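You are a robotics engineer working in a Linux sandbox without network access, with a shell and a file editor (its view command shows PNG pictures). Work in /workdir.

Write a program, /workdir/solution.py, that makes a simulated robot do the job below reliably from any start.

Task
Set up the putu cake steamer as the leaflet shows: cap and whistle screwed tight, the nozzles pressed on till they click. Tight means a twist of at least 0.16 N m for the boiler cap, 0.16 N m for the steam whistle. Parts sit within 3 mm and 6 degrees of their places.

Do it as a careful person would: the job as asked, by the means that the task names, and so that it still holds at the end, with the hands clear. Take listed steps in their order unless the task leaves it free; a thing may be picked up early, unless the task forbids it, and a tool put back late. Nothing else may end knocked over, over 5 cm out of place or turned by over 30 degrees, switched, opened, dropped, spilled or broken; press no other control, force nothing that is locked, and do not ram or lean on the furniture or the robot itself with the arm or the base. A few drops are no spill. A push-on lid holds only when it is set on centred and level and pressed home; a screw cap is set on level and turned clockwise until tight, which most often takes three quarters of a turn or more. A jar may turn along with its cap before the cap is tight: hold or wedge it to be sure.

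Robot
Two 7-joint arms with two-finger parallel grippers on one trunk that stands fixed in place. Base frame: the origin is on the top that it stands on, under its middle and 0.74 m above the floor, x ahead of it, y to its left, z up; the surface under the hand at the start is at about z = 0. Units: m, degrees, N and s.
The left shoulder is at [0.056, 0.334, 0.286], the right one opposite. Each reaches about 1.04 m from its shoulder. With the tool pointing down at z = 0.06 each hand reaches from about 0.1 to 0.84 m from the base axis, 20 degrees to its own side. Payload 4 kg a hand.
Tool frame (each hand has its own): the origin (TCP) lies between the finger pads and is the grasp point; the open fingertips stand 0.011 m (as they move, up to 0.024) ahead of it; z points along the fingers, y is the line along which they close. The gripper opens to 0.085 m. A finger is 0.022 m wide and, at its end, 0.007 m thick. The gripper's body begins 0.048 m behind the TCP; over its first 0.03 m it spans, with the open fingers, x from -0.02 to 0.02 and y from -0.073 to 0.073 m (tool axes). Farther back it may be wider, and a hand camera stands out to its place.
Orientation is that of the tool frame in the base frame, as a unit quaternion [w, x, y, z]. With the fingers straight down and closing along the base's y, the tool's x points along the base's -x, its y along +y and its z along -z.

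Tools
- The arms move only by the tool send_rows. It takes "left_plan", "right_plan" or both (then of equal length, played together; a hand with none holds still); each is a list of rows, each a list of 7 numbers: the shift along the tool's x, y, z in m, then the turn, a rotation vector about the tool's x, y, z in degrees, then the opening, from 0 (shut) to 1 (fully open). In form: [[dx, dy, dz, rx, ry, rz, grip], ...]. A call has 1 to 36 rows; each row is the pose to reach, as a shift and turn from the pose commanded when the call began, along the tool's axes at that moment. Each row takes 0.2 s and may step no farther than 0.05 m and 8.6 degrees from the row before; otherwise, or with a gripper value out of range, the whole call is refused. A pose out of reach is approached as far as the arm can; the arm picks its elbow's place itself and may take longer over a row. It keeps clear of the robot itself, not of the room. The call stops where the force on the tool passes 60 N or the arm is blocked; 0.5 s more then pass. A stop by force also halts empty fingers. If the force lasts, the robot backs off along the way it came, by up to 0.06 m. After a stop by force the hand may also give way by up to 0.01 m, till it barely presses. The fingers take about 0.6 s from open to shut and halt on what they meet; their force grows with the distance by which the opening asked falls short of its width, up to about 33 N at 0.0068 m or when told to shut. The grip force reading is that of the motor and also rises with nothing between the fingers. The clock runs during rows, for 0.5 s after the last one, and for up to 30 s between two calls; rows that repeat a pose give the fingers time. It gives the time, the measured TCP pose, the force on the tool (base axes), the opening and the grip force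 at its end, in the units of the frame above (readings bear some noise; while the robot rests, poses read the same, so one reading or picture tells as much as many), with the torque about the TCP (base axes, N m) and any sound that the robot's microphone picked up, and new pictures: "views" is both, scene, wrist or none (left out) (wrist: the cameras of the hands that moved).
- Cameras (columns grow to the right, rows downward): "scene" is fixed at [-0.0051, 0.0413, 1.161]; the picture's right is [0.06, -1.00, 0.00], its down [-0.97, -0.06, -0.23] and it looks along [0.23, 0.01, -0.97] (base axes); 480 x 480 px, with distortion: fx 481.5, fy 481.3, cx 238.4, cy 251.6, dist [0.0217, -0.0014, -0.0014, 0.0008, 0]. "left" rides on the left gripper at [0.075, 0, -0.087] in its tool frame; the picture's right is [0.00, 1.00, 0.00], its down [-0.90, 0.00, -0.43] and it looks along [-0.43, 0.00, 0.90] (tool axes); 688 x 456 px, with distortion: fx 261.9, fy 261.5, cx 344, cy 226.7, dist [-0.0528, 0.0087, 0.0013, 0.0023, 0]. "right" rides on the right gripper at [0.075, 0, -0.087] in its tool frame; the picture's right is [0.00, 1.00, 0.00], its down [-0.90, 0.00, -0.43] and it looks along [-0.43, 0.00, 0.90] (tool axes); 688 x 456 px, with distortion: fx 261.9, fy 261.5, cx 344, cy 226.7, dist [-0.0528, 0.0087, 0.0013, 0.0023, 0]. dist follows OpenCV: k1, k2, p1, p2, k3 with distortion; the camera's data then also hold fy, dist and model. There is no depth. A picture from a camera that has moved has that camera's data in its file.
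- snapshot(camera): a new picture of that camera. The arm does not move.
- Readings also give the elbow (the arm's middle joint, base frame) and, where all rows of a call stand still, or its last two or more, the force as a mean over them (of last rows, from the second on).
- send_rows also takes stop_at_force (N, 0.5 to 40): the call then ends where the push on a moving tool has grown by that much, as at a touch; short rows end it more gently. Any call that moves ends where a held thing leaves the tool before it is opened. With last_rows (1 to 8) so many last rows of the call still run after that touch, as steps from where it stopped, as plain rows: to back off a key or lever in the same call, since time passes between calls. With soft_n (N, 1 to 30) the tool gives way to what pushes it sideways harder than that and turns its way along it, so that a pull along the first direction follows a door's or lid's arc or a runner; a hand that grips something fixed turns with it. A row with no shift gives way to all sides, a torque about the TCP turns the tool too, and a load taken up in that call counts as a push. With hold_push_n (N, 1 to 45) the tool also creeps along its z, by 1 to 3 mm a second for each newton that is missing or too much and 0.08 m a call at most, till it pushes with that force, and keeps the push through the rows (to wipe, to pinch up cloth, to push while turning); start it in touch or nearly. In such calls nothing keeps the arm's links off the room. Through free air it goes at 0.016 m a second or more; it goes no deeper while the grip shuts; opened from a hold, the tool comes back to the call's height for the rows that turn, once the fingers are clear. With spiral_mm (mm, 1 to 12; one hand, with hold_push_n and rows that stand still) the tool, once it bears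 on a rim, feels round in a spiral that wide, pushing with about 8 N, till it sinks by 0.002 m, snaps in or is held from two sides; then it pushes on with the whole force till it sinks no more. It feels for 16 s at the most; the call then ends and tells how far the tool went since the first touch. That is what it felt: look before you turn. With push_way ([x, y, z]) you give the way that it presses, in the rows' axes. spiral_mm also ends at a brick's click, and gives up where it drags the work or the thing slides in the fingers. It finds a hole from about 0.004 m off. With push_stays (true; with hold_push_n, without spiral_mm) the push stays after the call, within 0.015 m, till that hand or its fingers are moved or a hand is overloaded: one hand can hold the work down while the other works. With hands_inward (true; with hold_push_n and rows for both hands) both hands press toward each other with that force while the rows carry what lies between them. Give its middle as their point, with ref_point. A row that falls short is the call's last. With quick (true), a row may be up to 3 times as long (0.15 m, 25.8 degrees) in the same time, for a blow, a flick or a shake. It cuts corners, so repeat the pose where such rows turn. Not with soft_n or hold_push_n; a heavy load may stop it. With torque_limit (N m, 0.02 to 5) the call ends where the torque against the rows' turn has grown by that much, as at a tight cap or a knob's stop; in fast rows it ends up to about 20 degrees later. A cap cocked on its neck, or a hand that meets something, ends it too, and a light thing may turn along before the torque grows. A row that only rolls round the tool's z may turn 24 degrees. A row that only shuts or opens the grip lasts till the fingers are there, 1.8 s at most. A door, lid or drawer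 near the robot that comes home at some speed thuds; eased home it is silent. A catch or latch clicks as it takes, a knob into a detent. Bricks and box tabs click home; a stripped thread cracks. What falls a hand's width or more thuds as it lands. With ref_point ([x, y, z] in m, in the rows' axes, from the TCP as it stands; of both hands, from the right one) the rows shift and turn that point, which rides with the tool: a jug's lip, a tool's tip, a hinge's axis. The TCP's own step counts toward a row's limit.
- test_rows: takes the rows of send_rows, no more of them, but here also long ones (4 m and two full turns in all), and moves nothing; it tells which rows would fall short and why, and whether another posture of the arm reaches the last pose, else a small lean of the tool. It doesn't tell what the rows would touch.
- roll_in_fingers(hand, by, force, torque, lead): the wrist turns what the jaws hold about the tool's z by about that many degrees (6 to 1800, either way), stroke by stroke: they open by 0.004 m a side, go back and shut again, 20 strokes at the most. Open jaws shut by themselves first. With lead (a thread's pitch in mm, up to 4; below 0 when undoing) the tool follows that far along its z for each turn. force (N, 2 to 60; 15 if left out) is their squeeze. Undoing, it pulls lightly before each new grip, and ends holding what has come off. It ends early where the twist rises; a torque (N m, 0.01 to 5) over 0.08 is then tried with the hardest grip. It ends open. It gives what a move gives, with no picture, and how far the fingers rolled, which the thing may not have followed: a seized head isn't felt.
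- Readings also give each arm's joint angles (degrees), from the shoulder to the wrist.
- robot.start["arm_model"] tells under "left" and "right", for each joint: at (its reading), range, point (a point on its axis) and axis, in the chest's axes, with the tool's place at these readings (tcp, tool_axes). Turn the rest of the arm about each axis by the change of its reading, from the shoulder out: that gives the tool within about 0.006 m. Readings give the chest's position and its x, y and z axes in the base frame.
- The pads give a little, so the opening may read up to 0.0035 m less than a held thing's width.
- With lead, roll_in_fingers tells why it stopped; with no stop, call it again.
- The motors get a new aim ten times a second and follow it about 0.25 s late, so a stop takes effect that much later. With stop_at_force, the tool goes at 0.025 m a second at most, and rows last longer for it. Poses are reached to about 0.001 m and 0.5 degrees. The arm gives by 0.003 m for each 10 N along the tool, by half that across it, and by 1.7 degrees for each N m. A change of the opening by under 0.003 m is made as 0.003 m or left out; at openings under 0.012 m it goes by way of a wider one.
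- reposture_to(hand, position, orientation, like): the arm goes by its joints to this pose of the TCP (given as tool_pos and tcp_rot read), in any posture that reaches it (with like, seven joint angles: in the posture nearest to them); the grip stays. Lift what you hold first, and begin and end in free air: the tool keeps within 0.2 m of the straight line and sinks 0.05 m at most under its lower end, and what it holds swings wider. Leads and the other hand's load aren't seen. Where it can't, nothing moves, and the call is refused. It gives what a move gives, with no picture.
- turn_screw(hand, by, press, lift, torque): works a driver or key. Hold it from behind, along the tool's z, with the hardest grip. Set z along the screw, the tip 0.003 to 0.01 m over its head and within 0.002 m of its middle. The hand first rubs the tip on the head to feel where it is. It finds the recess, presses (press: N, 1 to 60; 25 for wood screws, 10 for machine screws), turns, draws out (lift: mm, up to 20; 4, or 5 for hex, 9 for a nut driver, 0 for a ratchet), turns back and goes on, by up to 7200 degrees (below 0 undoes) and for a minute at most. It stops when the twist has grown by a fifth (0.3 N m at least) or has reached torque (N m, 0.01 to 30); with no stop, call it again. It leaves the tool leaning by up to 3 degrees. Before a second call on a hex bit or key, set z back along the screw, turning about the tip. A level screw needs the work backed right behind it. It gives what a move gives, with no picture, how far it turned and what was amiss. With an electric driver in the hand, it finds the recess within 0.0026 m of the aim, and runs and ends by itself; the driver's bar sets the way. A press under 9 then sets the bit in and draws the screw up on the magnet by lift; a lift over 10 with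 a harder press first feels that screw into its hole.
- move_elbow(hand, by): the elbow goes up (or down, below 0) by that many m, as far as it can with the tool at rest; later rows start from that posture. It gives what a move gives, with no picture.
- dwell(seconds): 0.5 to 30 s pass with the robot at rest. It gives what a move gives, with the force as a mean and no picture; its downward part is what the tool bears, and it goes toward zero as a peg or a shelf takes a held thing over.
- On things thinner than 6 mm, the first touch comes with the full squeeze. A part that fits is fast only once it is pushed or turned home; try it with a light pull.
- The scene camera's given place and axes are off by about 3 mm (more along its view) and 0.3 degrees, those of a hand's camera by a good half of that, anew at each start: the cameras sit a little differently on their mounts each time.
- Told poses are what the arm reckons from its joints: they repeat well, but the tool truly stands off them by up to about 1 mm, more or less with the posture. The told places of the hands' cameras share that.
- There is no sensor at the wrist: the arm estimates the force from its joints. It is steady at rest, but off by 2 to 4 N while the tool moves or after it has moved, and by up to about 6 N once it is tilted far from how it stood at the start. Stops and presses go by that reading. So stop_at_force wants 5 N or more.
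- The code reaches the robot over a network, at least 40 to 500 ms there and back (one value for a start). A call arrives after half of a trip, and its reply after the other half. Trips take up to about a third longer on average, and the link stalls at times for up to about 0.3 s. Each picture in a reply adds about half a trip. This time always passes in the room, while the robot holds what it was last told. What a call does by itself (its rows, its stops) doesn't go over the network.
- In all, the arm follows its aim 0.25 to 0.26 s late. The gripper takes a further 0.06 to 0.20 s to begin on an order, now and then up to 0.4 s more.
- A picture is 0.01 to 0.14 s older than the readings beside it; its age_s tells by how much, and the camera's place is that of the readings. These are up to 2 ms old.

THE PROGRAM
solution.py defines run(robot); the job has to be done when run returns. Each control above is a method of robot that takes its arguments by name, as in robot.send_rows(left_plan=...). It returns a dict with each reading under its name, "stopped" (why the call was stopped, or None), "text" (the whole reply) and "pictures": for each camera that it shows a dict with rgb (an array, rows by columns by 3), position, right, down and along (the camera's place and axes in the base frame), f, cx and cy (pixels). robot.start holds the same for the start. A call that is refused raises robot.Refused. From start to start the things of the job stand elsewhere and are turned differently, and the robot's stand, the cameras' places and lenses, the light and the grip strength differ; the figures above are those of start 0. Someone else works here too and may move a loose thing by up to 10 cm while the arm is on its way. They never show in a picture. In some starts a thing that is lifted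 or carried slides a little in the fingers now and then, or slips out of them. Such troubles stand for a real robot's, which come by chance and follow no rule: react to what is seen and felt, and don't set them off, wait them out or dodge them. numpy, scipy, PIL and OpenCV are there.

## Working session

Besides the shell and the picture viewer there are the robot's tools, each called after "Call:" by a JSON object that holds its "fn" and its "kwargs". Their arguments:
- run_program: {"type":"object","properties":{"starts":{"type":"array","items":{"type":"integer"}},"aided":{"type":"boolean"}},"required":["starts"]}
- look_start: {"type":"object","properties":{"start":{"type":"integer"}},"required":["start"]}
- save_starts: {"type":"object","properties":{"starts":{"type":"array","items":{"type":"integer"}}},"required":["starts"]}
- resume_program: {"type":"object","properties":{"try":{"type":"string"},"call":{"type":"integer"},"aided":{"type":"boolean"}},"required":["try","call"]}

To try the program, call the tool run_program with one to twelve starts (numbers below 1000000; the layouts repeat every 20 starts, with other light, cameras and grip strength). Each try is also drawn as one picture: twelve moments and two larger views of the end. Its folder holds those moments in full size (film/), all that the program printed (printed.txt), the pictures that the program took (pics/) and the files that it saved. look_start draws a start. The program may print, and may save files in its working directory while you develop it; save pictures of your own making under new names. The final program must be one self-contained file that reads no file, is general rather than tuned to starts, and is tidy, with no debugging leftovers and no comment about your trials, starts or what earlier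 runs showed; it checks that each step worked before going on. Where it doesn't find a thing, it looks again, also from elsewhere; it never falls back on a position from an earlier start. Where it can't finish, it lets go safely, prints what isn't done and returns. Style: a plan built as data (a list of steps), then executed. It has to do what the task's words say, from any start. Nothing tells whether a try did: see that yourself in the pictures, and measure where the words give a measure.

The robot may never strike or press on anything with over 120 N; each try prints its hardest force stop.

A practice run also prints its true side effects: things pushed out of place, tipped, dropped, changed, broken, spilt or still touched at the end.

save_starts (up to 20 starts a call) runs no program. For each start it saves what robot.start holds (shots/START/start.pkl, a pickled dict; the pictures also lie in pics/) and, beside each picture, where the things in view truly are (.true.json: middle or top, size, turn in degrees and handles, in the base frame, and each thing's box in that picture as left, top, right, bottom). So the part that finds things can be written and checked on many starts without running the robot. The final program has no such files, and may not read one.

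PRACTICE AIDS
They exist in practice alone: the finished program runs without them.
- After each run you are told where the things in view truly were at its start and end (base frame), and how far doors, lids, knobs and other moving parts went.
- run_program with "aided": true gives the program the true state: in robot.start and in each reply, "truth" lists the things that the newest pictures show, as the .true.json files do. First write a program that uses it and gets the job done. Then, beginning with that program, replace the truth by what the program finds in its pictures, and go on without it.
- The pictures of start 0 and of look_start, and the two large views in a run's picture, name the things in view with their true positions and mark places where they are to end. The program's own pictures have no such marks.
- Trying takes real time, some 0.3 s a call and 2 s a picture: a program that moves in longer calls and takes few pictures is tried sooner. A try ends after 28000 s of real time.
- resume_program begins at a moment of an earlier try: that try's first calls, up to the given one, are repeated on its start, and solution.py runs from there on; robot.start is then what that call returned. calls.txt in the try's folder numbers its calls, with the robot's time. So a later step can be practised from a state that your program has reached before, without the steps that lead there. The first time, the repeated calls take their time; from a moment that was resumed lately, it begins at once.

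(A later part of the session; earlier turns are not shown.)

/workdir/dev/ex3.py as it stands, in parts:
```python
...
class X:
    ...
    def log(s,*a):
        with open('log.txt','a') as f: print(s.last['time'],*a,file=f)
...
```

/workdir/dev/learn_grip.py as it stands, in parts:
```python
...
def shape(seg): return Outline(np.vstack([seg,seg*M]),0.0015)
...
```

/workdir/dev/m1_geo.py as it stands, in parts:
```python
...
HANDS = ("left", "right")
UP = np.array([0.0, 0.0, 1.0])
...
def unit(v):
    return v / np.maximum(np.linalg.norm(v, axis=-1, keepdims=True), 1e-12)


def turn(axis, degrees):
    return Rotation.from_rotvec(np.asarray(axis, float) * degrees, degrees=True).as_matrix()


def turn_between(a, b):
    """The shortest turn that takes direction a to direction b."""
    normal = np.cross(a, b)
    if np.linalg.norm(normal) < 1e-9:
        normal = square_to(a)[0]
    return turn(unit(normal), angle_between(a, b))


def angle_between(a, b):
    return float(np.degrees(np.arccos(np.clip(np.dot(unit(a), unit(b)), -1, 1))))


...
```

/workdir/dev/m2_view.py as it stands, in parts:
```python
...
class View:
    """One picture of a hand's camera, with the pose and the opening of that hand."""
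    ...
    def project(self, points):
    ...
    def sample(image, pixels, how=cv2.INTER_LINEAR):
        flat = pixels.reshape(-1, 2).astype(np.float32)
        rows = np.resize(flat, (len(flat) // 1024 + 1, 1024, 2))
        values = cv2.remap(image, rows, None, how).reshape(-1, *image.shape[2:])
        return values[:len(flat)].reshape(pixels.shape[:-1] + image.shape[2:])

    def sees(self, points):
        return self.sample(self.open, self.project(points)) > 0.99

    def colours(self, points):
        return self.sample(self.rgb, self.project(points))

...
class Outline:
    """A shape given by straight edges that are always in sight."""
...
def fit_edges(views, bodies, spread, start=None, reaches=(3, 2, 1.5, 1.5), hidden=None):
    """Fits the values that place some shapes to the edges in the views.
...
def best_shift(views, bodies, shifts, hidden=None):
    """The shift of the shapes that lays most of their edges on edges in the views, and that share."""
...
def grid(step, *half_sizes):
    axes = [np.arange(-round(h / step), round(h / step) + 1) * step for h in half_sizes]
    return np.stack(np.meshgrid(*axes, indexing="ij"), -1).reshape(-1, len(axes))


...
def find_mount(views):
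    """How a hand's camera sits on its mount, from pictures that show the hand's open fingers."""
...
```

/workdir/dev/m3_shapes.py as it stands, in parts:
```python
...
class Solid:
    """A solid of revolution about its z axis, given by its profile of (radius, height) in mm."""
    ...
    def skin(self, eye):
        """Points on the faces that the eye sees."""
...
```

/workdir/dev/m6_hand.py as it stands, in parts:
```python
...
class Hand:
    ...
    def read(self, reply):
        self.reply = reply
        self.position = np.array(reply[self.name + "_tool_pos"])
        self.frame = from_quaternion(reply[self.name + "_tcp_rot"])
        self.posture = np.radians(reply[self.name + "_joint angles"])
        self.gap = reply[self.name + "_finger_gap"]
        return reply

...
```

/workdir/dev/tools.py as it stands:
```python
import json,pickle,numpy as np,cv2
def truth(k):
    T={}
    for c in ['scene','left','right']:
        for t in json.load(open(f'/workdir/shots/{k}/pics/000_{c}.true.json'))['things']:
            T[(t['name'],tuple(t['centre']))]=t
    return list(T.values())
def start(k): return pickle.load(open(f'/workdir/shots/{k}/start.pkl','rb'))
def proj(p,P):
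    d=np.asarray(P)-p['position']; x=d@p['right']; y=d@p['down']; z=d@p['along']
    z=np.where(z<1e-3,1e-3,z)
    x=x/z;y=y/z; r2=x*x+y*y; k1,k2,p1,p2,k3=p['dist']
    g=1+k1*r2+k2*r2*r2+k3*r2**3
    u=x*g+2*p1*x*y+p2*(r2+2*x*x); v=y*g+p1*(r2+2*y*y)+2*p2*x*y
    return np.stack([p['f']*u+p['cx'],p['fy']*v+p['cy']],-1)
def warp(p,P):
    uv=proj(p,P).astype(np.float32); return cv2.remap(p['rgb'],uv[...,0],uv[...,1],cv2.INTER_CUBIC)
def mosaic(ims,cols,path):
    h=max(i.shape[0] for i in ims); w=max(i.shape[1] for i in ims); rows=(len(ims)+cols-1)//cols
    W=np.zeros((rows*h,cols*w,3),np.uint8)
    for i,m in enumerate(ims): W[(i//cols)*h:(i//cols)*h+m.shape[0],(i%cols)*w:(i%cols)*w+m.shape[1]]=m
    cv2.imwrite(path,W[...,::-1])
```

```bash
cd /workdir/dev && cat > data.py <<'E'
import pickle,glob,numpy as np
from tools import *
def load(k):
    S=pickle.load(open(f'/workdir/runs/006_start{k}/survey.pkl','rb'))
    T={}
    for _,_,tr in S[2:]:
        for t in tr: T[(t['name'],round(t['centre'][0]/0.02),round(t['centre'][1]/0.02))]=t
    out=[]
    for t in list(T.values())[::-1]:
        if not any(o['name']==t['name'] and np.linalg.norm(np.array(o['centre'])-t['centre'])<0.012 for o in out): out.append(t)
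    return S,out
KS=[1,4,5,7,8,10,12,16,17,18]
E
python - <<'E'
from data import *
for k in range(40):
    T=truth(k)
    if k<20: print(k,[(t['name'][:7],t['centre'][:2],t['size'],t['yaw']) for t in T if 'tray' in t['name'] or 'leaf' in t['name']])
for k in KS:
    S,T=load(k); print(k,len(T),[(t['name'][:5],t['centre'][:2],t['size'],t['yaw']) for t in T if 'tray' in t['name']])
E
```

```text
0 [('steamer', [0.596, 0.339], [0.42, 0.193, 0.265], -88.0)]
1 [('black t', [0.315, -0.27], [0.3, 0.27, 0.014], -90.0)]
2 [('steamer', [0.588, 0.261], [0.42, 0.193, 0.265], -89.0)]
3 [('steamer', [0.62, 0.243], [0.42, 0.193, 0.265], -90.0), ('white t', [0.314, 0.302], [0.3, 0.27, 0.014], -88.0)]
4 [('steamer', [0.599, 0.31], [0.42, 0.193, 0.265], -88.0)]
5 [('steamer', [0.583, 0.376], [0.42, 0.193, 0.265], -91.0)]
6 [('steamer', [0.554, 0.295], [0.42, 0.193, 0.265], -87.0)]
7 [('steamer', [0.557, 0.307], [0.42, 0.193, 0.265], -87.0)]
8 [('steamer', [0.603, 0.165], [0.42, 0.193, 0.265], -91.0)]
9 [('steamer', [0.584, 0.31], [0.42, 0.193, 0.265], -88.0)]
10 [('steamer', [0.57, 0.448], [0.42, 0.193, 0.265], -89.0)]
11 [('steamer', [0.574, 0.404], [0.42, 0.193, 0.265], -90.0)]
12 [('steamer', [0.602, 0.44], [0.42, 0.193, 0.265], -94.0)]
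13 [('black t', [0.315, -0.22], [0.3, 0.27, 0.014], -90.0)]
14 [('steamer', [0.576, 0.284], [0.42, 0.193, 0.265], -90.0), ('black t', [0.315, -0.32], [0.3, 0.27, 0.014], -90.0)]
15 [('steamer', [0.592, 0.243], [0.42, 0.193, 0.265], -93.0), ('black t', [0.315, -0.32], [0.3, 0.27, 0.014], -102.0)]
16 [('white t', [0.315, 0.19], [0.3, 0.27, 0.014], -90.0)]
17 [('steamer', [0.529, 0.212], [0.42, 0.193, 0.265], -90.0)]
18 [('black t', [0.318, -0.334], [0.3, 0.27, 0.014], -91.0)]
19 [('steamer', [0.582, 0.259], [0.42, 0.193, 0.265], -94.0), ('white t', [0.315, 0.29], [0.3, 0.27, 0.014], -90.0)]
1 18 [('black', [0.315, -0.27], [0.3, 0.27, 0.014], -90.0), ('white', [0.315, 0.34], [0.3, 0.27, 0.014], -90.0)]
4 17 [('white', [0.315, 0.29], [0.3, 0.27, 0.014], -90.0)]
5 18 [('black', [0.315, -0.22], [0.3, 0.27, 0.014], -90.0), ('white', [0.32, 0.396], [0.3, 0.27, 0.014], -92.0)]
7 18 [('black', [0.265, -0.27], [0.3, 0.27, 0.014], -90.0), ('white', [0.269, 0.355], [0.3, 0.27, 0.014], -89.0)]
8 17 [('white', [0.315, 0.24], [0.3, 0.27, 0.014], -90.0)]
10 18 [('black', [0.315, -0.22], [0.3, 0.27, 0.014], -90.0), ('white', [0.315, 0.39], [0.3, 0.27, 0.014], -90.0)]
12 18 [('black', [0.342, -0.223], [0.3, 0.27, 0.014], -90.0), ('white', [0.315, 0.39], [0.3, 0.27, 0.014], -90.0)]
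16 17 [('white', [0.315, 0.19], [0.3, 0.27, 0.014], -90.0)]
17 17 [('white', [0.265, 0.24], [0.3, 0.27, 0.014], -90.0)]
18 17 [('white', [0.315, 0.29], [0.3, 0.27, 0.014], -90.0)]
```

```bash
cd /workdir/dev && python - <<'E'
from data import *
ims=[]
for k in (1,10,12,16,17):
    S,T=load(k)
    for i in (2,4,6)[:3]:
        ims.append(cv2.resize(S[min(i,len(S)-1)][1]['rgb'],None,fx=0.62,fy=0.62,interpolation=cv2.INTER_AREA))
mosaic(ims,3,'/tmp/m.png')
E
```

```text
(no output)
```

View /tmp/m.png

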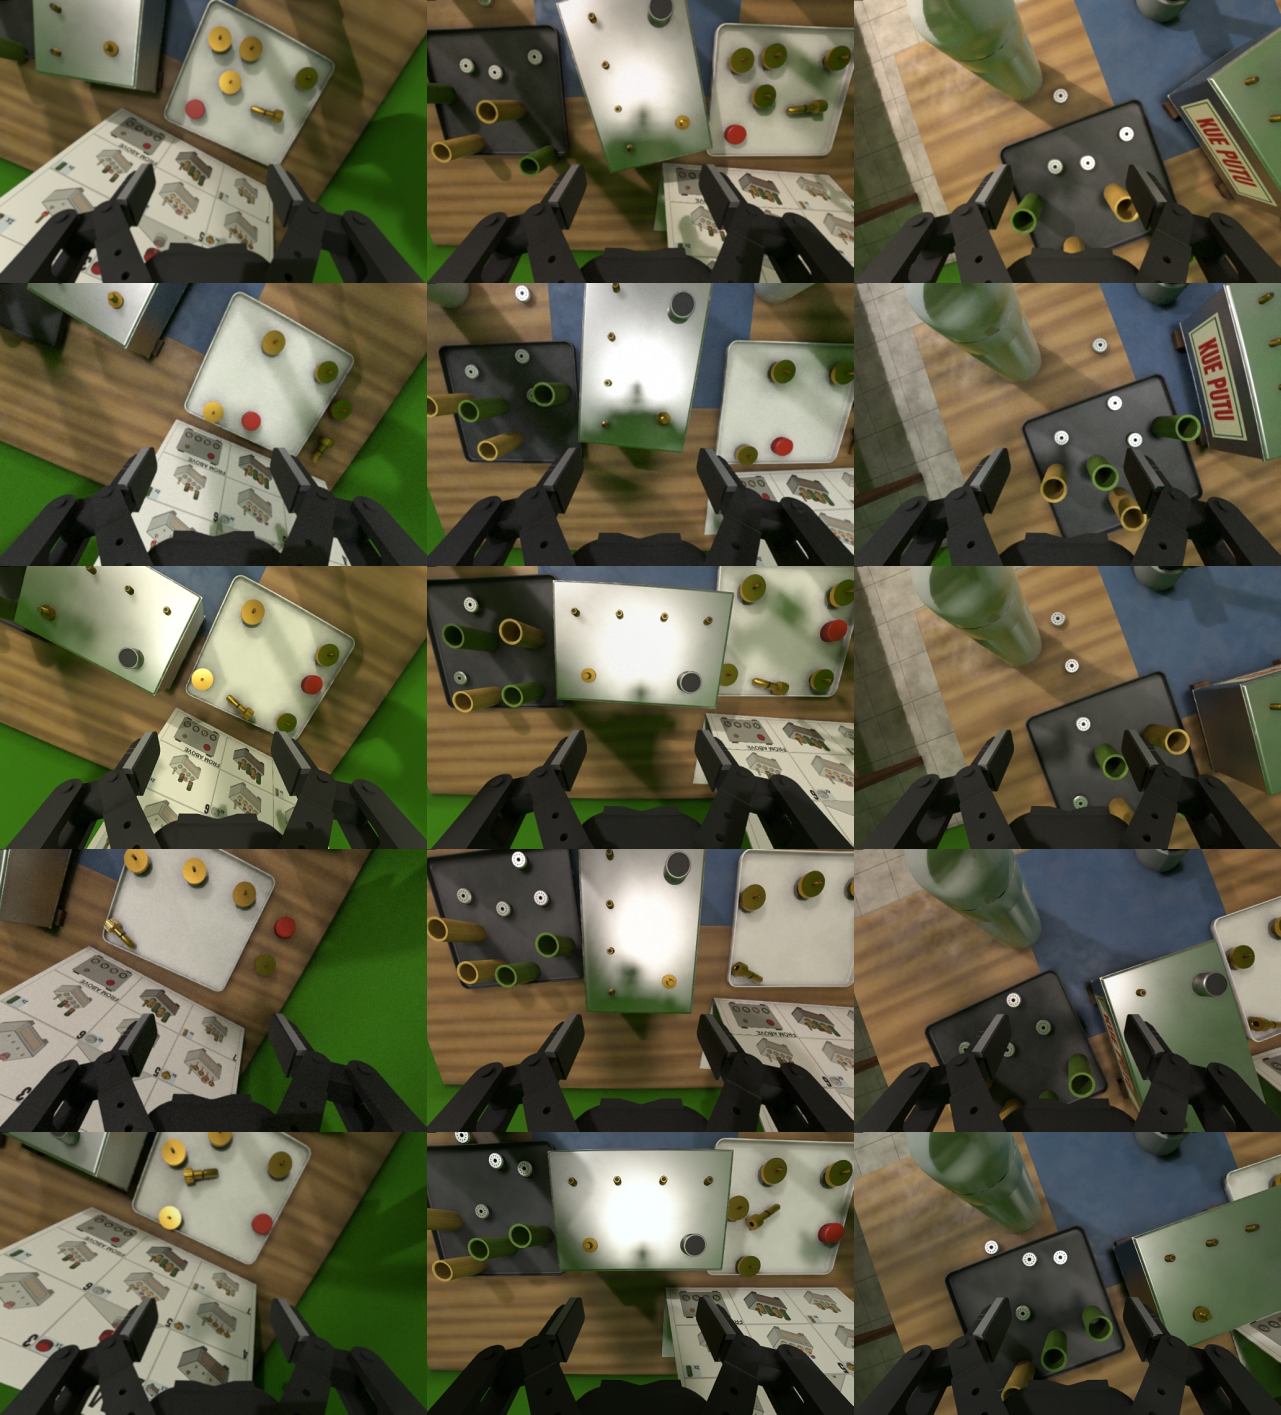

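```bash
cd /workdir/dev && cat > lib.py <<'E'
import sys
def lib(*names):
    g={}
    src=''.join(open(f'/workdir/dev/{n}.py').read() for n in names)
    open('/tmp/libsrc.py','w').write(src)
    import importlib.util
    spec=importlib.util.spec_from_file_location('libsrc','/tmp/libsrc.py'); m=importlib.util.module_from_spec(spec); sys.modules['libsrc']=m; spec.loader.exec_module(m)
    return {k:v for k,v in vars(m).items() if not k.startswith('__')}
E
cat > /tmp/c1.py <<'E'
import sys; sys.path.insert(0,'/workdir/dev')
from lib import lib
globals().update(lib('m1_geo','m2_view','m3_shapes'))
from data import *
sol={'cap':Solid([(20,0),(21.5,1.5),(21.5,14.5),(19.5,16.5)]),'nozzle':Solid([(13,0),(13,15),(23.5,15),(23.5,22),(2.7,22),(2.7,36)]),'disc':Solid([(15,0),(15,9),(13,11)],3.7),'green':Solid([(21,0),(21,75)],16),'yellow':Solid([(21,0),(21,75)],16),'whistle':Solid([(14,0),(14,17),(7.5,20),(7.5,67),(4.5,70)])}
pts={}
for k in KS:
    S,T=load(k)
    V=[View(p,0.085,np.zeros(6)) for h,p,_ in S]
    for h in HANDS: find_mount([v for v,s in zip(V,S) if s[0]==h])
    for v in V[2:]:
        for t in T:
            n=[n for n in sol if n in t['name']]
            if n and n[0]!='whistle':
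                o=np.array([*t['centre'][:2],t['foot_top_z'][0]]); P=o+sol[n[0]].skin(v.eye-o)
                if v.sees(P).all() and np.linalg.norm((v.eye-o)[:2])<0.2: pts.setdefault(n[0],[]).append(np.median(v.colours(P),0))
        for n,P in [('wood',[(0.42,-0.45,0),(0.55,-0.2,0),(0.1,0.46,0),(0.6,-0.35,0)])]:
            for p in P:
                p=np.array(p)+np.random.randn(30,3)*[.01,.01,0]
                if v.sees(p).all(): pts.setdefault(n,[]).append(np.median(v.colours(p),0))
W=np.full((700,900,3),255,np.uint8)
col={'cap':(255,0,0),'nozzle':(200,160,0),'disc':(0,0,255),'green':(0,160,0),'yellow':(255,0,255),'wood':(0,0,0)}
for n,c in pts.items():
    c=np.array(c); a=np.log((c[:,0]+4)/(c[:,1]+4)); b=np.log((c[:,2]+4)/(c[:,1]+4))
    print(n,len(c),'R/G',np.round(np.percentile(a,[0,5,50,95,100]),2),'B/G',np.round(np.percentile(b,[0,5,50,95,100]),2),'G',np.round(np.percentile(c[:,1],[0,50,100])))
    for x,y in zip(a,b): cv2.circle(W,(int(300+x*300),int(100-y*250)),3,col[n][::-1],-1)
cv2.line(W,(300,0),(300,700),(0,0,0)); cv2.line(W,(0,100),(900,100),(0,0,0))
cv2.imwrite('/tmp/m.png',W)
E
python /tmp/c1.py
```

```text
nozzle 55 R/G [-0.14 -0.04  0.15  0.25  0.28] B/G [-2.06 -1.79 -0.89 -0.34 -0.13] G [ 42. 133. 254.]
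cap 13 R/G [0.73 0.74 0.92 1.02 1.05] B/G [-0.33 -0.33 -0.22 -0.12 -0.11] G [34. 48. 77.]
wood 51 R/G [-0.35 -0.02  0.21  0.27  0.27] B/G [-1.53 -1.11 -0.51 -0.32 -0.06] G [ 23.  87. 119.]
yellow 18 R/G [-0.02  0.05  0.16  0.22  0.23] B/G [-1.15 -1.04 -0.65 -0.48 -0.46] G [ 39.  66. 105.]
disc 56 R/G [-0.14 -0.12  0.01  0.07  0.1 ] B/G [-0.34 -0.27 -0.07 -0.02 -0.01] G [ 65. 133. 176.]
green 28 R/G [-0.31 -0.27 -0.2  -0.06 -0.02] B/G [-1.16 -0.96 -0.78 -0.32 -0.23] G [35. 54. 98.]
```

View /tmp/m.png

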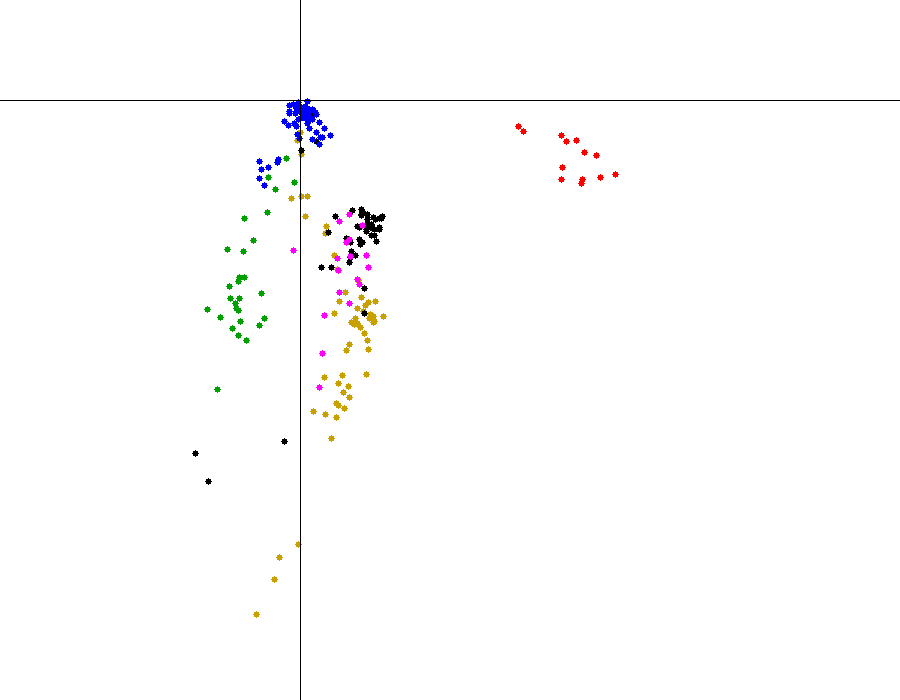

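```bash
cd /workdir/dev && python - <<'E'
from data import *
for k in range(20):
    print(k,[(t['name'][-6:],t['centre'][:2],t['tilt'],t['foot_top_z']) for t in truth(k) if (t['tilt'] not in (0,97) or (t['foot_top_z'][0]>0.0045)) and 'whis' not in t['name']], [(t['centre'],t['tilt'],t['yaw'],t['foot_top_z']) for t in truth(k) if 'whis' in t['name']])
E
cat > m3_shapes.py <<'E'
# ---------------------------------------------------------------- the things of the job

class Solid:
    """A solid of revolution about its z axis, given by its profile of (radius, height) in mm."""

    def __init__(self, profile, bore=0.0, marks=(), faint=()):
        self.profile, self.bore = np.array(profile) / 1000, bore / 1000
        self.height, self.radius = self.profile[-1, 1], self.profile[:, 0].max()
        rings = [r for r in profile if r not in faint] + list(marks)
        self.rings = np.array(rings + ([(bore, 0), (bore, profile[-1][1])] if bore else [])) / 1000
        self.drums = []
        for (r0, z0), (r1, z1) in zip(self.profile, self.profile[1:]):
            if z1 > z0 and self.drums and self.drums[-1][0] == max(r0, r1):
                self.drums[-1][2] = z1
            elif z1 > z0:
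                self.drums.append([max(r0, r1), z0, z1])

    def radius_at(self, z):
        heights = self.profile[:, 1] + 1e-7 * np.arange(len(self.profile))
        return np.interp(z, heights, self.profile[:, 0], left=0, right=0)

    def distance(self, points):
        r, z = np.hypot(points[..., 0], points[..., 1]), points[..., 2]
        return np.min([outside(r - radius, np.maximum(low - z, z - high)) for radius, low, high in self.drums], 0)

    def blocks(self, points, eye):
        """Which points the solid hides from the eye."""
        steps = np.geomspace(0.001, 0.09, 22)[:, None]
        along = points[:, None] + unit(eye - points)[:, None] * steps
        r, z = np.hypot(along[..., 0], along[..., 1]), along[..., 2]
        solid = np.minimum(self.radius_at(z - 2e-4), self.radius_at(z + 2e-4))
        return ((r < solid - 1e-4) & (r > self.bore * 1.01 - 1e-9)).any(1)

    def edges(self, eye):
        """Points and tangents of the rims and outlines that the eye sees."""
        points, tangents = [], []
        for r, z in self.rings:
            a = np.linspace(0, 2 * np.pi, int(10 + r * 2000), endpoint=False)
            points.append(np.c_[r * np.cos(a), r * np.sin(a), np.full_like(a, z)])
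            tangents.append(np.c_[-np.sin(a), np.cos(a), 0 * a])
        for (r0, z0), (r1, z1) in zip(self.profile, self.profile[1:]):
            if r0 == r1 and np.hypot(*eye[:2]) > 1.2 * r0:
                z = np.linspace(z0, z1, int((z1 - z0) / 0.0025) + 3)[1:-1]
                for side in (-1, 1):
                    a = np.arctan2(eye[1], eye[0]) + side * np.arccos(r0 / np.hypot(*eye[:2]))
                    points.append(np.c_[r0 * np.cos(a) + 0 * z, r0 * np.sin(a) + 0 * z, z])
                    tangents.append(np.tile(UP, (len(z), 1)))
        points, tangents = np.vstack(points), np.vstack(tangents)
        shown = ~self.blocks(points, eye)
        return points[shown], tangents[shown]

    def skin(self, eye):
        """Points spread evenly over the outer faces that the eye sees."""
        outline = np.vstack([[self.bore, 0], self.profile, [self.bore, self.height]])
        areas = np.linalg.norm(np.diff(outline, axis=0), axis=1) * (outline[1:, 0] + outline[:-1, 0])
        run = np.r_[0, np.cumsum(areas + 1e-9)]
        at, a = (np.arange(300) + 0.5) / 300 * run[-1], np.arange(300) * 2.39996
        r, z = np.interp(at, run, outline[:, 0]), np.interp(at, run, outline[:, 1])
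        points = np.c_[r * np.cos(a), r * np.sin(a), z]
        return points[~self.blocks(points, eye)]


class Box:
    """A box between two corners."""

    def __init__(self, low, high):
        self.middle, self.half = np.add(low, high) / 2, np.subtract(high, low) / 2

    def distance(self, points):
        return outside(*np.moveaxis(np.abs(points - self.middle) - self.half, -1, 0))


def outside(*overshoots):
    """The signed distance from a shape, given how far a point overshoots each of its square bounds."""
    return np.sqrt(sum(np.maximum(o, 0) ** 2 for o in overshoots)) + np.minimum(np.max(overshoots, 0), 0)


def rectangle(half_x, half_y, z, corner, spacing):
    """The straight sides of a level rectangle with rounded corners."""
    x, y = half_x - corner, half_y - corner
    sides = [[(-x, s * half_y, z), (x, s * half_y, z)] for s in (-1, 1)]
    return Outline(np.array(sides + [[(s * half_x, -y, z), (s * half_x, y, z)] for s in (-1, 1)]), spacing)


@dataclass(eq=False)
class Kind:
    """A kind of part: how it looks, how it can come to rest, and where the fingers take it."""
    name: str
    solid: Solid
    colour: tuple       # bounds of log(red / green) and of log(blue / green)
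    rests: tuple        # tilts of its axis at rest; it is laid out in the first
    grip: tuple         # height on its axis, and how far the fingertips reach beyond that
    lying_grip: tuple


BRASS = ((-0.2, 0.42), (-4, -0.55))
TUBE = Solid([(21, 0), (21, 75)], bore=16)
CAP = Kind("boiler cap", Solid([(20, 0), (21.5, 1.5), (21.5, 14.5), (19.5, 16.5)], faint=[(20, 0)]),
           ((0.45, 3), (-1.2, 0.3)), (0, 90, 180), (0.008, 0.004), (0.008, 0.008))
WHISTLE = Kind("steam whistle", Solid([(14, 0), (14, 17), (7.5, 20), (7.5, 67), (4.5, 70)]),
               BRASS, (97, 0), (0.009, 0.005), (0.036, 0.007))
NOZZLE = Kind("steam nozzle", Solid([(13, 0), (13, 15), (23.5, 15), (23.5, 22), (2.7, 22), (2.7, 36)],
                                    faint=[(13, 15), (2.7, 22)]),
              BRASS, (0, 55, 146), (0.0185, 0.0075), (0.0185, 0.007))
DISC = Kind("sieve disc", Solid([(15, 0), (15, 9), (13, 11)], bore=3.7, faint=[(13, 11)]),
            ((-0.3, 0.2), (-0.5, 0.2)), (0, 90, 180), (0.0045, 0.003), (0.0055, 0.006))
GREEN_TUBE = Kind("green tube", TUBE, ((-0.8, -0.06), (-4, -0.25)), (0, 90), (0.055, 0.014), (0.05, 0.009))
YELLOW_TUBE = Kind("yellow tube", TUBE, ((-0.03, 0.42), (-4, -0.35)), (0, 90), (0.055, 0.014), (0.05, 0.009))

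BOILER_TOP = 0.115
BOILER_BOXES = [Box((-0.128, -0.085, 0), (0.128, 0.085, BOILER_TOP)), Box((-0.12, -0.095, 0), (0.12, 0.095, 0.02))]
BOILER_RIM = rectangle(0.127, 0.084, 0.112, 0.008, 0.012)
NECK = Solid([(16, 0), (16, 18.5), (14, 20)], faint=[(16, 0)])
STUD = Solid([(11, 0), (11, 4), (4.8, 4), (4.8, 13.6), (3.9, 14.5)], faint=[(4.8, 4), (4.8, 13.6)])
STUB = Solid([(4.8, 0), (4.8, 10.2), (3.1, 11.7)], faint=[(4.8, 10.2)])
# What stands on the boiler's top, and where in the boiler's own axes.
SOCKETS = {"neck": (NECK, (-0.075, 0.045)), "stud": (STUD, (0.075, 0.045)),
           "stub 1": (STUB, (-0.093, -0.042)), "stub 2": (STUB, (-0.031, -0.042)),
           "stub 3": (STUB, (0.031, -0.042)), "stub 4": (STUB, (0.093, -0.042))}

TRAY_FLOOR, TRAY_HALF = 0.004, np.array([0.135, 0.15])
TRAY_RIM = rectangle(*TRAY_HALF - 0.002, 0.013, 0.02, 0.012)
TRAY_WALLS = [Box((*(s * TRAY_HALF - 0.007 * (s > 0)), 0), (*(e * TRAY_HALF + 0.007 * (e < 0)), 0.014))
              for s, e in np.array([[(-1, -1), (-1, 1)], [(1, -1), (1, 1)], [(-1, -1), (1, -1)], [(-1, 1), (1, 1)]])]
LEAFLET_SLOPE = turn([0, 1, 0], 26.8)
LEAFLET_BOARD = Box((0, -0.21, 0), (0.15, 0.21, 0.297))
LEAFLET_RIM = Outline(np.array([[(0, -0.21, 0), (0, 0.21, 0)]] + [[(0, y, 0), (0, y, 0.29)] for y in (-0.21, 0.21)]),
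                      0.012)


@dataclass(eq=False)
class Thing:
    """A part with the middle of its base and its axis, in the base frame or in a tool's."""
    kind: Kind
    origin: np.ndarray
    axis: np.ndarray

    @property
    def middle(self):
        return self.origin + self.axis * self.kind.solid.height / 2

    @property
    def tilt(self):
        return angle_between(self.axis, UP)

    @property
    def body(self):
        return self.kind.solid, self.origin, turn_between(UP, self.axis)

    @property
    def lowest(self):
        r, z = self.kind.solid.profile.T
        return self.origin[2] + np.min(z * self.axis[2] - r * np.hypot(*self.axis[:2]))

    def nudged(self, values):
        """The thing shifted by the first three values and turned about its middle by the others."""
        axis = turn(values[3:], 1) @ self.axis
        return Thing(self.kind, self.middle + values[:3] - axis * self.kind.solid.height / 2, axis)

    def carried(self, position, frame):
        return Thing(self.kind, position + frame @ self.origin, frame @ self.axis)

    def seen_from(self, position, frame):
        return Thing(self.kind, (self.origin - position) @ frame, self.axis @ frame)


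def resting(kind, place, tilt, heading=0.0):
    """A part that rests on the given place, with its middle over it."""
    axis = turn(UP, heading) @ turn([0, 1, 0], tilt) @ UP
    thing = Thing(kind, np.asarray(place, float) - axis * kind.solid.height / 2, axis)
    return Thing(kind, thing.origin + UP * (place[2] - thing.lowest), axis)


E
```

```text
0 [] [([0.379, 0.307, 0.016], 97, -112.0, [-0.002, 0.034])]
1 [('o tube', [0.449, -0.169], 0, [0.005, 0.08])] [([0.341, 0.398, 0.016], 97, -80.0, [-0.002, 0.034])]
2 [] [([0.408, 0.369, 0.016], 97, 118.0, [-0.002, 0.034])]
3 [] [([0.401, 0.179, 0.016], 97, -164.0, [-0.002, 0.034])]
4 [] [([0.419, 0.319, 0.016], 97, 110.0, [-0.002, 0.034])]
5 [('nozzle', [0.227, 0.25], 0, [0.005, 0.041])] [([0.364, 0.507, 0.019], 88, -92.0, [0.004, 0.034])]
6 [] [([0.317, 0.234, 0.016], 97, 36.0, [-0.002, 0.034])]
7 [] [([0.252, 0.482, 0.016], 97, 170.0, [-0.002, 0.034])]
8 [('nozzle', [0.397, 0.404], 4, [-0.001, 0.039])] [([0.301, 0.427, 0.012], 97, 167.0, [-0.007, 0.031])]
9 [] [([0.422, 0.377, 0.016], 97, -92.0, [-0.002, 0.034])]
10 [] [([0.398, 0.589, 0.012], 97, 72.0, [-0.01, 0.033])]
11 [] [([0.424, 0.342, 0.016], 97, -94.0, [-0.002, 0.034])]
12 [] [([0.424, 0.369, 0.016], 97, -105.0, [-0.002, 0.034])]
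13 [] [([0.432, 0.469, 0.016], 97, -82.0, [-0.002, 0.034])]
14 [] [([0.241, 0.197, 0.016], 97, -123.0, [-0.002, 0.034])]
15 [] [([0.398, 0.222, 0.016], 97, 159.0, [-0.006, 0.037])]
16 [] [([0.421, 0.082, 0.015], 97, 126.0, [-0.005, 0.036])]
17 [] [([0.272, 0.204, 0.016], 97, 123.0, [-0.002, 0.034])]
18 [] [([0.329, 0.415, 0.016], 97, 2.0, [-0.002, 0.034])]
19 [] [([0.395, 0.257, 0.016], 97, -106.0, [-0.002, 0.034])]
```

```bash
cd /workdir/dev && cat > m5_room.py <<'E'
# ---------------------------------------------------------------- what is known of the room

LEVEL = np.eye(3)
NOWHERE = np.zeros(3)
CAMERA_POST = Box((-0.3, -0.075, 0), (0.065, 0.075, 0.14)), Box((-0.4, -0.05, 0), (0.04, 0.05, 1.2))


def wall_body(normal, offset):
    return Box((offset, -2, 0), (offset + 1, 2, 2)), NOWHERE, turn_between([1.0, 0, 0], normal)


class Room:
    """Everything that an arm must keep clear of, as bodies: (shape, origin, frame)."""

    def __init__(self):
        self.boiler = None              # its origin and frame, once it is found
        self.trays = []                 # origin and frame of each
        self.loose = []                 # parts that lie about
        self.stacks = {socket: [] for socket in SOCKETS}    # the fitted parts: (kind, height)
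        # Until they are seen, the walls and the leaflet are taken to stand right beside the work.
        self.walls = {"left": wall_body([0, 1.0, 0], 0.47), "back": wall_body([1.0, 0, 0], 0.66)}
        self.leaflet = LEAFLET_BOARD, np.array([0.42, 0.3, 0]), LEAFLET_SLOPE

    def on_boiler(self, x, y, z):
        return self.boiler[0] + self.boiler[1] @ [x, y, z]

    def fittings(self, socket, boiler=None):
        """The bodies at one socket of the boiler, from the lowest up."""
        origin, frame = boiler or self.boiler
        solid, place = SOCKETS[socket]
        layers = [(solid, BOILER_TOP)] + [(kind.solid, height) for kind, height in self.stacks[socket]]
        return [(shape, origin + frame @ [*place, height], frame) for shape, height in layers]

    def bodies(self, without=()):
        bodies = [self.leaflet, *self.walls.values()] + [(box, NOWHERE, LEVEL) for box in CAMERA_POST]
        bodies += [(wall, *tray) for tray in self.trays for wall in TRAY_WALLS]
        bodies += [thing.body for thing in self.loose if thing not in without]
        if self.boiler is None:
            return bodies + [(Box((0, -0.35, 0), (0.6, 0.35, 0.2)), NOWHERE, LEVEL)]
        bodies += [(box, *self.boiler) for box in BOILER_BOXES]
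        return bodies + [body for socket in SOCKETS if socket not in without for body in self.fittings(socket)]

    def distance(self, points, without=()):
        """How far the points are from the nearest body; the table itself is left out."""
        return body_distance(points, self.bodies(without))

    def floor(self, point):
        """The height of what a part at this point would rest on."""
        if self.boiler and point[2] > BOILER_TOP and BOILER_BOXES[0].distance(
                (point * [1, 1, 0] + UP * 0.1 - self.boiler[0]) @ self.boiler[1]) < 0:
            return BOILER_TOP
        on_tray = any((np.abs((point - origin) @ frame)[:2] < TRAY_HALF).all() for origin, frame in self.trays)
        return TRAY_FLOOR if on_tray else 0.0

    def hider(self, without=(), extra=()):
        """A test of which points the room's bodies hide from a view."""
        bodies = self.bodies(without) + list(extra)
        return lambda view, points: hidden_by(bodies, view, points)


def body_distance(points, bodies):
    return np.min([shape.distance((points - origin) @ frame) for shape, origin, frame in bodies], 0)


def hidden_by(bodies, view, points):
    if not bodies:
        return np.zeros(len(points), bool)
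    shares = np.linspace(0.15, 0.9, 26)[:, None] ** 2
    return (body_distance(points[:, None] + (view.eye - points)[:, None] * shares, bodies) < -0.0005).any(1)


# ---------------------------------------------------------------- finding things in pictures

MAP_STEP, MAP_MIDDLE = 0.002, np.array([0.34, 0.04, 0.0])
MAP = (MAP_MIDDLE + grid(MAP_STEP, 0.44, 0.72, 0)).reshape(441, 721, 3)
MAP_TURNS = 8


def chroma(colours):
    logs = np.log(colours + 4)
    return logs[..., 0] - logs[..., 1], logs[..., 2] - logs[..., 1]


def edge_maps(view, height, widest=52):
    """Over a level plane: the evidence of edges in each direction, and where the view shows the plane."""
    points = MAP + UP * height
    seen = np.linalg.norm((points - view.eye)[..., :2], axis=2) < (view.eye[2] - height) * np.tan(np.radians(widest))
    seen[seen] = view.sees(points[seen])
    pixels = view.project(points[seen])
    along_x, along_y = (view.project(points[seen] + step) - pixels for step in 1e-4 * LEVEL[:2])
    maps = np.zeros((MAP_TURNS + 1, *seen.shape), np.float32)
    for i, a in enumerate(np.arange(MAP_TURNS) * np.pi / MAP_TURNS):
        along = unit(along_x * np.cos(a) + along_y * np.sin(a))
        maps[i][seen] = view.evidence(pixels, along[:, ::-1] * [-1, 1])
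    maps[-1] = seen
    return maps


def match(maps, points, tangents, least_seen):
    """For each place on the map: the mean evidence along a flat pattern of edges laid there."""
    offsets = np.round(points[:, :2] / MAP_STEP).astype(int)
    turns = np.round(np.arctan2(tangents[:, 1], tangents[:, 0]) / np.pi * MAP_TURNS).astype(int) % MAP_TURNS
    x, y, width, height = cv2.boundingRect((maps[-1] > 0).astype(np.uint8))
    pad = np.abs(offsets).max()
    padded = np.pad(maps[:, y:y + height, x:x + width], ((0, 0), (pad, pad), (pad, pad)))
    evidence, seen = np.zeros((2, height, width), np.float32)
    for (i, j), k in zip(offsets + pad, turns):
        evidence += padded[k, i:i + height, j:j + width]
        seen += padded[-1, i:i + height, j:j + width]
    scores = np.zeros(maps.shape[1:], np.float32)
    scores[y:y + height, x:x + width] = evidence / np.maximum(seen, least_seen * len(points))
    return scores


def best_matches(maps, pattern, headings, least_seen, count, apart):
    """The places and headings at which the pattern fits the map best, with their scores."""
    points, tangents = pattern
    scores = np.array([match(maps, points @ turn(UP, a).T, tangents @ turn(UP, a).T, least_seen) for a in headings])
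    best = scores.max(0)
    peaks = np.argwhere((best == ndimage.maximum_filter(best, int(apart / MAP_STEP))) & (best > 0.1))
    peaks = peaks[np.argsort(-best[tuple(peaks.T)])[:count]]
    return [(MAP[i, j], headings[scores[:, i, j].argmax()], best[i, j]) for i, j in peaks]


def fit_pose(views, bodies, origin, frame, spread, **options):
    """Fits the level shift, the rise and the turn of an upright rig; bodies(origin, frame) lists its shapes."""
    def pose(values):
        return origin + values[:3], turn(UP, values[3]) @ frame

    fit = fit_edges(views, lambda values, _: bodies(*pose(values)), spread, **options)
    return pose(fit.values), fit


def fit_thing(views, thing, spread, hidden=None, reaches=(3, 2, 1.5, 1.5)):
    fit = fit_edges(views, lambda values, _: [thing.nudged(values).body], spread, reaches=reaches, hidden=hidden)
    return thing.nudged(fit.values), fit


def colour_share(view, thing, hidden):
    """How much of what the view shows of the thing has its kind's colour, and how much it shows."""
    solid, origin, frame = thing.body
    points = origin + solid.skin((view.eye - origin) @ frame) @ frame.T
    shown = view.sees(points) & ~hidden(view, points)
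    if not shown.any():
        return 0.0, 0.0
    colours = view.colours(points[shown])
    (red, blue), ((red_low, red_high), (blue_low, blue_high)) = chroma(colours), thing.kind.colour
    glare = (colours[:, :2].min(1) > 235) & (thing.kind.colour == BRASS)
    right = (red > red_low) & (red < red_high) & (blue > blue_low) & ((blue < blue_high) | glare & (blue < -0.1))
    return float(right.mean()), float(shown.mean())


def sight_parts(view, room, kind, tilt, floor, count):
    """Parts of one kind that the view seems to show resting at this tilt: (likeness, thing)."""
    model = resting(kind, UP * floor, tilt)
    solid, origin, frame = model.body
    points, tangents = solid.edges((UP * 100 - origin) @ frame)
    points, tangents = origin + points @ frame.T, tangents @ frame.T
    flat = np.abs(tangents[:, 2]) < 0.7
    if tilt in (0, 180):
        flat &= points[:, 2] > np.median(points[:, 2]) - 0.004
    maps = edge_maps(view, np.median(points[flat, 2]))
    headings = np.arange(0, 360, 12) if tilt % 180 else [0]
    hidden, sightings = room.hider(room.loose), []
    for place, heading, score in best_matches(maps, (points[flat], tangents[flat]), headings, 0.8, 40, 0.02):
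        thing = resting(kind, place + UP * max(floor, room.floor(place)), tilt, heading)
        colour, shown = colour_share(view, thing, hidden)
        if score < 0.25 or colour < 0.3 or shown < 0.5:
            continue
        thing, fit = fit_thing([view], thing, [0.003, 0.003, 0.0015, 1.5, 1.5, 6], hidden)
        sightings.append((fit.support, colour_share(view, thing, hidden)[0], score, thing))
        if len(sightings) == count:
            break
    return sightings


def boiler_marks(room, origin, frame):
    return [room.fittings(socket, (origin, frame))[-1] for socket in SOCKETS]


def find_boiler(views, room):
    """The boiler's origin and frame, by its rim and by what stands on its top, or None."""
    maps = sum(edge_maps(view, BOILER_RIM.points[0, 2]) for view in views)
    pattern = BOILER_RIM.points, BOILER_RIM.tangents
    found = []
    for place, heading, _ in best_matches(maps, pattern, np.arange(0, 180, 3), 1.0, 4, 0.03):
        (origin, frame), rim = fit_pose(views, lambda o, f: [(BOILER_RIM, o, f)], place, turn(UP, heading),
                                        [0.004, 0.004, 0.0005, 2])
        for frame in (frame, turn(UP, 180) @ frame):
            shift, _ = best_shift(views, lambda _: boiler_marks(room, origin, frame), grid(0.0015, 0.006, 0.006, 0))
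            pose, fit = fit_pose(views, lambda o, f: boiler_marks(room, o, f), origin + shift, frame,
                                 [0.002, 0.002, 0.0003, 1])
            found.append((fit.support, fit.count, rim.support, pose))
    return sorted(found, key=lambda f: -f[0])


def find_trays(views, room):
    maps = sum(edge_maps(view, TRAY_RIM.points[0, 2]) for view in views)
    trays = []
    for place, heading, score in best_matches(maps, (TRAY_RIM.points, TRAY_RIM.tangents), np.arange(-20, 21, 2),
                                              1.0, 3, 0.4):
        pose, fit = fit_pose(views, lambda o, f: [(TRAY_RIM, o, f)], place, turn(UP, heading),
                             [0.003, 0.003, 0.0003, 1], hidden=room.hider())
        trays.append((score, fit.support, pose))
    return trays


def find_leaflet(views):
    shifts, found = grid(0.004, 0.1, 0.3, 0), []
    middle = np.array([0.5, 0.3, 0])
    for heading in range(-8, 9, 2):
        frame = turn(UP, heading) @ LEAFLET_SLOPE
        total, seen = np.zeros((2, len(shifts)))
        for view in views:
            points = middle + LEAFLET_RIM.points[::2] @ frame.T
            normals = view.normals(points, LEAFLET_RIM.tangents[::2] @ frame.T)
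            pixels = view.project(points + shifts[:, None])
            shown = view.sample(view.open, pixels)
            total += (view.evidence(pixels, normals) * shown).sum(1)
            seen += shown.sum(1)
        score = total / (seen + 20)
        found.append((score.max(), middle + shifts[score.argmax()], frame))
    score, origin, frame = max(found, key=lambda f: f[0])
    pose, fit = fit_pose(views, lambda o, f: [(LEAFLET_RIM, o, f)], origin, frame, [0.004, 0.004, 0.0005, 2])
    return score, fit.support, pose


def find_wall(views, normal, along):
    """How far along the normal the table ends at a painted wall, or None."""
    offsets = np.arange(0.4, 0.9, 0.002)
    points = offsets[:, None, None] * normal + np.abs(np.cross(UP, normal)) * along[:, None]
    green, seen = np.zeros((2, len(offsets)))
    for view in views:
        shown = view.sees(points)
        red, blue = chroma(view.colours(points))
        green += (shown & (red < -0.4) & (blue < -0.7)).sum(1)
        seen += shown.sum(1)
    return offsets, green / np.maximum(seen, 1), seen


E
cat > /tmp/t1.py <<'E'
import sys,time; sys.path.insert(0,'/workdir/dev')
from lib import lib
globals().update(lib('m1_geo','m2_view','m3_shapes','m5_room'))
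from data import *
np.set_printoptions(precision=3,suppress=True,linewidth=200)
def views(k):
    S,T=load(k)
    V=[View(p,0.085,np.zeros(6)) for h,p,_ in S]
    for h in HANDS: find_mount([v for v,s in zip(V,S) if s[0]==h])
    return V,T
yaw=lambda f: np.degrees(np.arctan2(f[1,0],f[0,0]))
if __name__=='__main__':
  for k in KS:
    V,T=views(k); room=Room(); t0=time.time()
    F=find_boiler(V,room); tb=[t for t in T if t['name']=='steamer boiler'][0]
    print(k,'boiler',[(round(f[0],2),f[1],round(f[2],2)) for f in F[:3]],(F[0][3][0][:2]-tb['centre'][:2])*1000,round(yaw(F[0][3][1])-tb['yaw'],1),round(time.time()-t0,1))
    room.boiler=F[0][3]; t0=time.time()
    print('   trays',[(round(float(s),2),round(p,2),o[:2],round(yaw(f))) for s,p,(o,f) in find_trays(V,room)],[(t['centre'][:2],t['yaw']) for t in T if 'tray' in t['name']],round(time.time()-t0,1)); t0=time.time()
    s,p,(o,f)=find_leaflet(V); tl=[t for t in T if 'leaf' in t['name']][0]
    print('   leaflet',round(s,2),round(p,2),(o[:2]-tl['centre'][:2])*1000,round(yaw(f)-tl['yaw']-90,1),round(time.time()-t0,1))
    for n,al in (([0,1.,0],np.arange(0.1,0.42,0.01)),([1.,0,0],np.arange(-0.4,0.0,0.01))):
        off,g,seen=find_wall(V,np.array(n),al); print('   wall',[off[np.argmax(g>q)].round(3) for q in (0.1,0.5,0.9)],g[off>off[np.argmax(g>0.5)]][:20].mean().round(2))
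E
python /tmp/t1.py
```

```text
1 boiler [(0.49, 1346, 0.66), (0.07, 1244, 0.49), (0.05, 1332, 0.66)] [-0.038 -0.107] -0.2 1.9
   trays [(0.82, 0.68, array([0.317, 0.341]), 0), (0.74, 0.55, array([ 0.314, -0.27 ]), 0), (0.58, 0.49, array([ 0.048, -0.322]), 0)] [([0.315, -0.27], -90.0), ([0.315, 0.34], -90.0)] 1.0
   leaflet 0.7 0.6 [-94.586   7.712] 0.3 2.0
   wall [np.float64(0.646), np.float64(0.646), np.float64(0.646)] 1.0
   wall [np.float64(0.738), np.float64(0.74), np.float64(0.4)] 0.84
4 boiler [(0.54, 1540, 0.49), (0.08, 1355, 0.33), (0.05, 283, 0.4)] [-0.247  0.002] -0.0 2.0
   trays [(0.81, 0.63, array([0.321, 0.292]), 0), (0.8, 0.67, array([ 0.319, -0.316]), 2), (0.6, 0.51, array([0.047, 0.281]), 0)] [([0.315, 0.29], -90.0)] 1.1
   leaflet 0.74 0.63 [-94.193  -4.203] 0.4 1.7
   wall [np.float64(0.596), np.float64(0.596), np.float64(0.598)] 1.0
   wall [np.float64(0.738), np.float64(0.74), np.float64(0.742)] 0.96
5 boiler [(0.65, 1037, 0.58), (0.35, 671, 0.41), (0.13, 1306, 0.37)] [-0.371  0.25 ] 0.3 2.0
   trays [(0.83, 0.64, array([0.321, 0.397]), -2), (0.82, 0.55, array([ 0.32, -0.22]), 0), (0.61, 0.56, array([ 0.048, -0.209]), 0)] [([0.315, -0.22], -90.0), ([0.32, 0.396], -92.0)] 1.1
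   leaflet 0.71 0.57 [-94.713   1.205] 0.5 1.6
   wall [np.float64(0.696), np.float64(0.696), np.float64(0.698)] 1.0
   wall [np.float64(0.736), np.float64(0.736), np.float64(0.738)] 0.92
7 boiler [(0.54, 1023, 0.41), (0.28, 727, 0.38), (0.11, 669, 0.41)] [-0.256  0.676] 0.2 1.9
   trays [(0.89, 0.47, array([0.273, 0.353]), 0), (0.76, 0.62, array([ 0.266, -0.269]), 0), (0.68, 0.71, array([0.  , 0.39]), 0)] [([0.265, -0.27], -90.0), ([0.269, 0.355], -89.0)] 1.0
   leaflet 0.66 0.49 [-94.026  -4.415] -0.4 1.7
   wall [np.float64(0.646), np.float64(0.646), np.float64(0.648)] 1.0
   wall [np.float64(0.686), np.float64(0.688), np.float64(0.69)] 0.95
8 boiler [(0.56, 1452, 0.43), (0.27, 1239, 0.26), (0.11, 1248, 0.27)] [-0.403  1.879] 0.4 2.0
   trays [(0.82, 0.65, array([ 0.336, -0.372]), 4), (0.82, 0.62, array([0.316, 0.241]), 0), (0.59, 0.51, array([ 0.072, -0.412]), 4)] [([0.315, 0.24], -90.0)] 1.1
   leaflet 0.74 0.68 [-94.739   1.062] 0.6 1.8
   wall [np.float64(0.544), np.float64(0.546), np.float64(0.546)] 1.0
   wall [np.float64(0.738), np.float64(0.738), np.float64(0.4)] 0.68
10 boiler [(0.55, 926, 0.62), (0.34, 491, 0.39), (0.1, 990, 0.34)] [1.002 0.683] 0.1 2.1
   trays [(0.88, 0.56, array([0.321, 0.391]), 0), (0.78, 0.68, array([ 0.316, -0.219]), 0), (0.57, 0.0, array([0.606, 0.384]), 2)] [([0.315, -0.22], -90.0), ([0.315, 0.39], -90.0)] 1.1
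   leaflet 0.72 0.57 [-95.013  -2.452] 0.5 2.5
   wall [np.float64(0.696), np.float64(0.696), np.float64(0.696)] 1.0
   wall [np.float64(0.738), np.float64(0.74), np.float64(0.74)] 1.0
12 boiler [(0.53, 1405, 0.51), (0.08, 524, 0.34), (0.06, 282, 0.32)] [-0.532 -0.697] 0.5 1.9
   trays [(0.81, 0.68, array([0.319, 0.39 ]), 0), (0.74, 0.63, array([ 0.342, -0.224]), 0), (0.62, 0.5, array([ 0.076, -0.275]), 0)] [([0.342, -0.223], -90.0), ([0.315, 0.39], -90.0)] 0.9
   leaflet 0.7 0.52 [-94.394   5.786] 0.1 1.8
   wall [np.float64(0.694), np.float64(0.694), np.float64(0.696)] 1.0
   wall [np.float64(0.432), np.float64(0.736), np.float64(0.74)] 0.99
16 boiler [(0.61, 1252, 0.47), (0.1, 1229, 0.33), (0.06, 1176, 0.33)] [0.164 0.441] -0.3 2.0
   trays [(0.87, 0.61, array([0.316, 0.189]), 0), (0.82, 0.62, array([ 0.308, -0.427]), 4), (0.64, 0.39, array([0.618, 0.146]), -4)] [([0.315, 0.19], -90.0)] 1.2
   leaflet 0.76 0.72 [-94.986   7.607] -0.3 1.9
   wall [np.float64(0.496), np.float64(0.498), np.float64(0.498)] 1.0
   wall [np.float64(0.74), np.float64(0.74), np.float64(0.4)] 0.72
17 boiler [(0.58, 1427, 0.57), (0.11, 145, 0.49), (0.09, 158, 0.41)] [0.855 0.83 ] 0.2 1.8
   trays [(0.78, 0.51, array([ 0.267, -0.375]), 0), (0.72, 0.64, array([0.267, 0.243]), 0), (0.66, 0.49, array([ 0.001, -0.419]), 0)] [([0.265, 0.24], -90.0)] 1.0
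   leaflet 0.73 0.49 [-95.88    0.841] -0.2 2.0
   wall [np.float64(0.548), np.float64(0.548), np.float64(0.55)] 1.0
   wall [np.float64(0.688), np.float64(0.688), np.float64(0.4)] 0.74
18 boiler [(0.57, 1459, 0.72), (0.09, 1426, 0.45), (0.08, 283, 0.42)] [-0.291 -0.065] -0.1 2.0
   trays [(0.77, 0.81, array([0.316, 0.292]), 0), (0.75, 0.68, array([ 0.317, -0.334]), -1), (0.63, 0.0, array([0.638, 0.264]), -4)] [([0.315, 0.29], -90.0)] 1.0
   leaflet 0.73 0.65 [-94.992   6.144] 0.1 1.9
   wall [np.float64(0.596), np.float64(0.596), np.float64(0.596)] 1.0
   wall [np.float64(0.736), np.float64(0.738), np.float64(0.738)] 1.0
```

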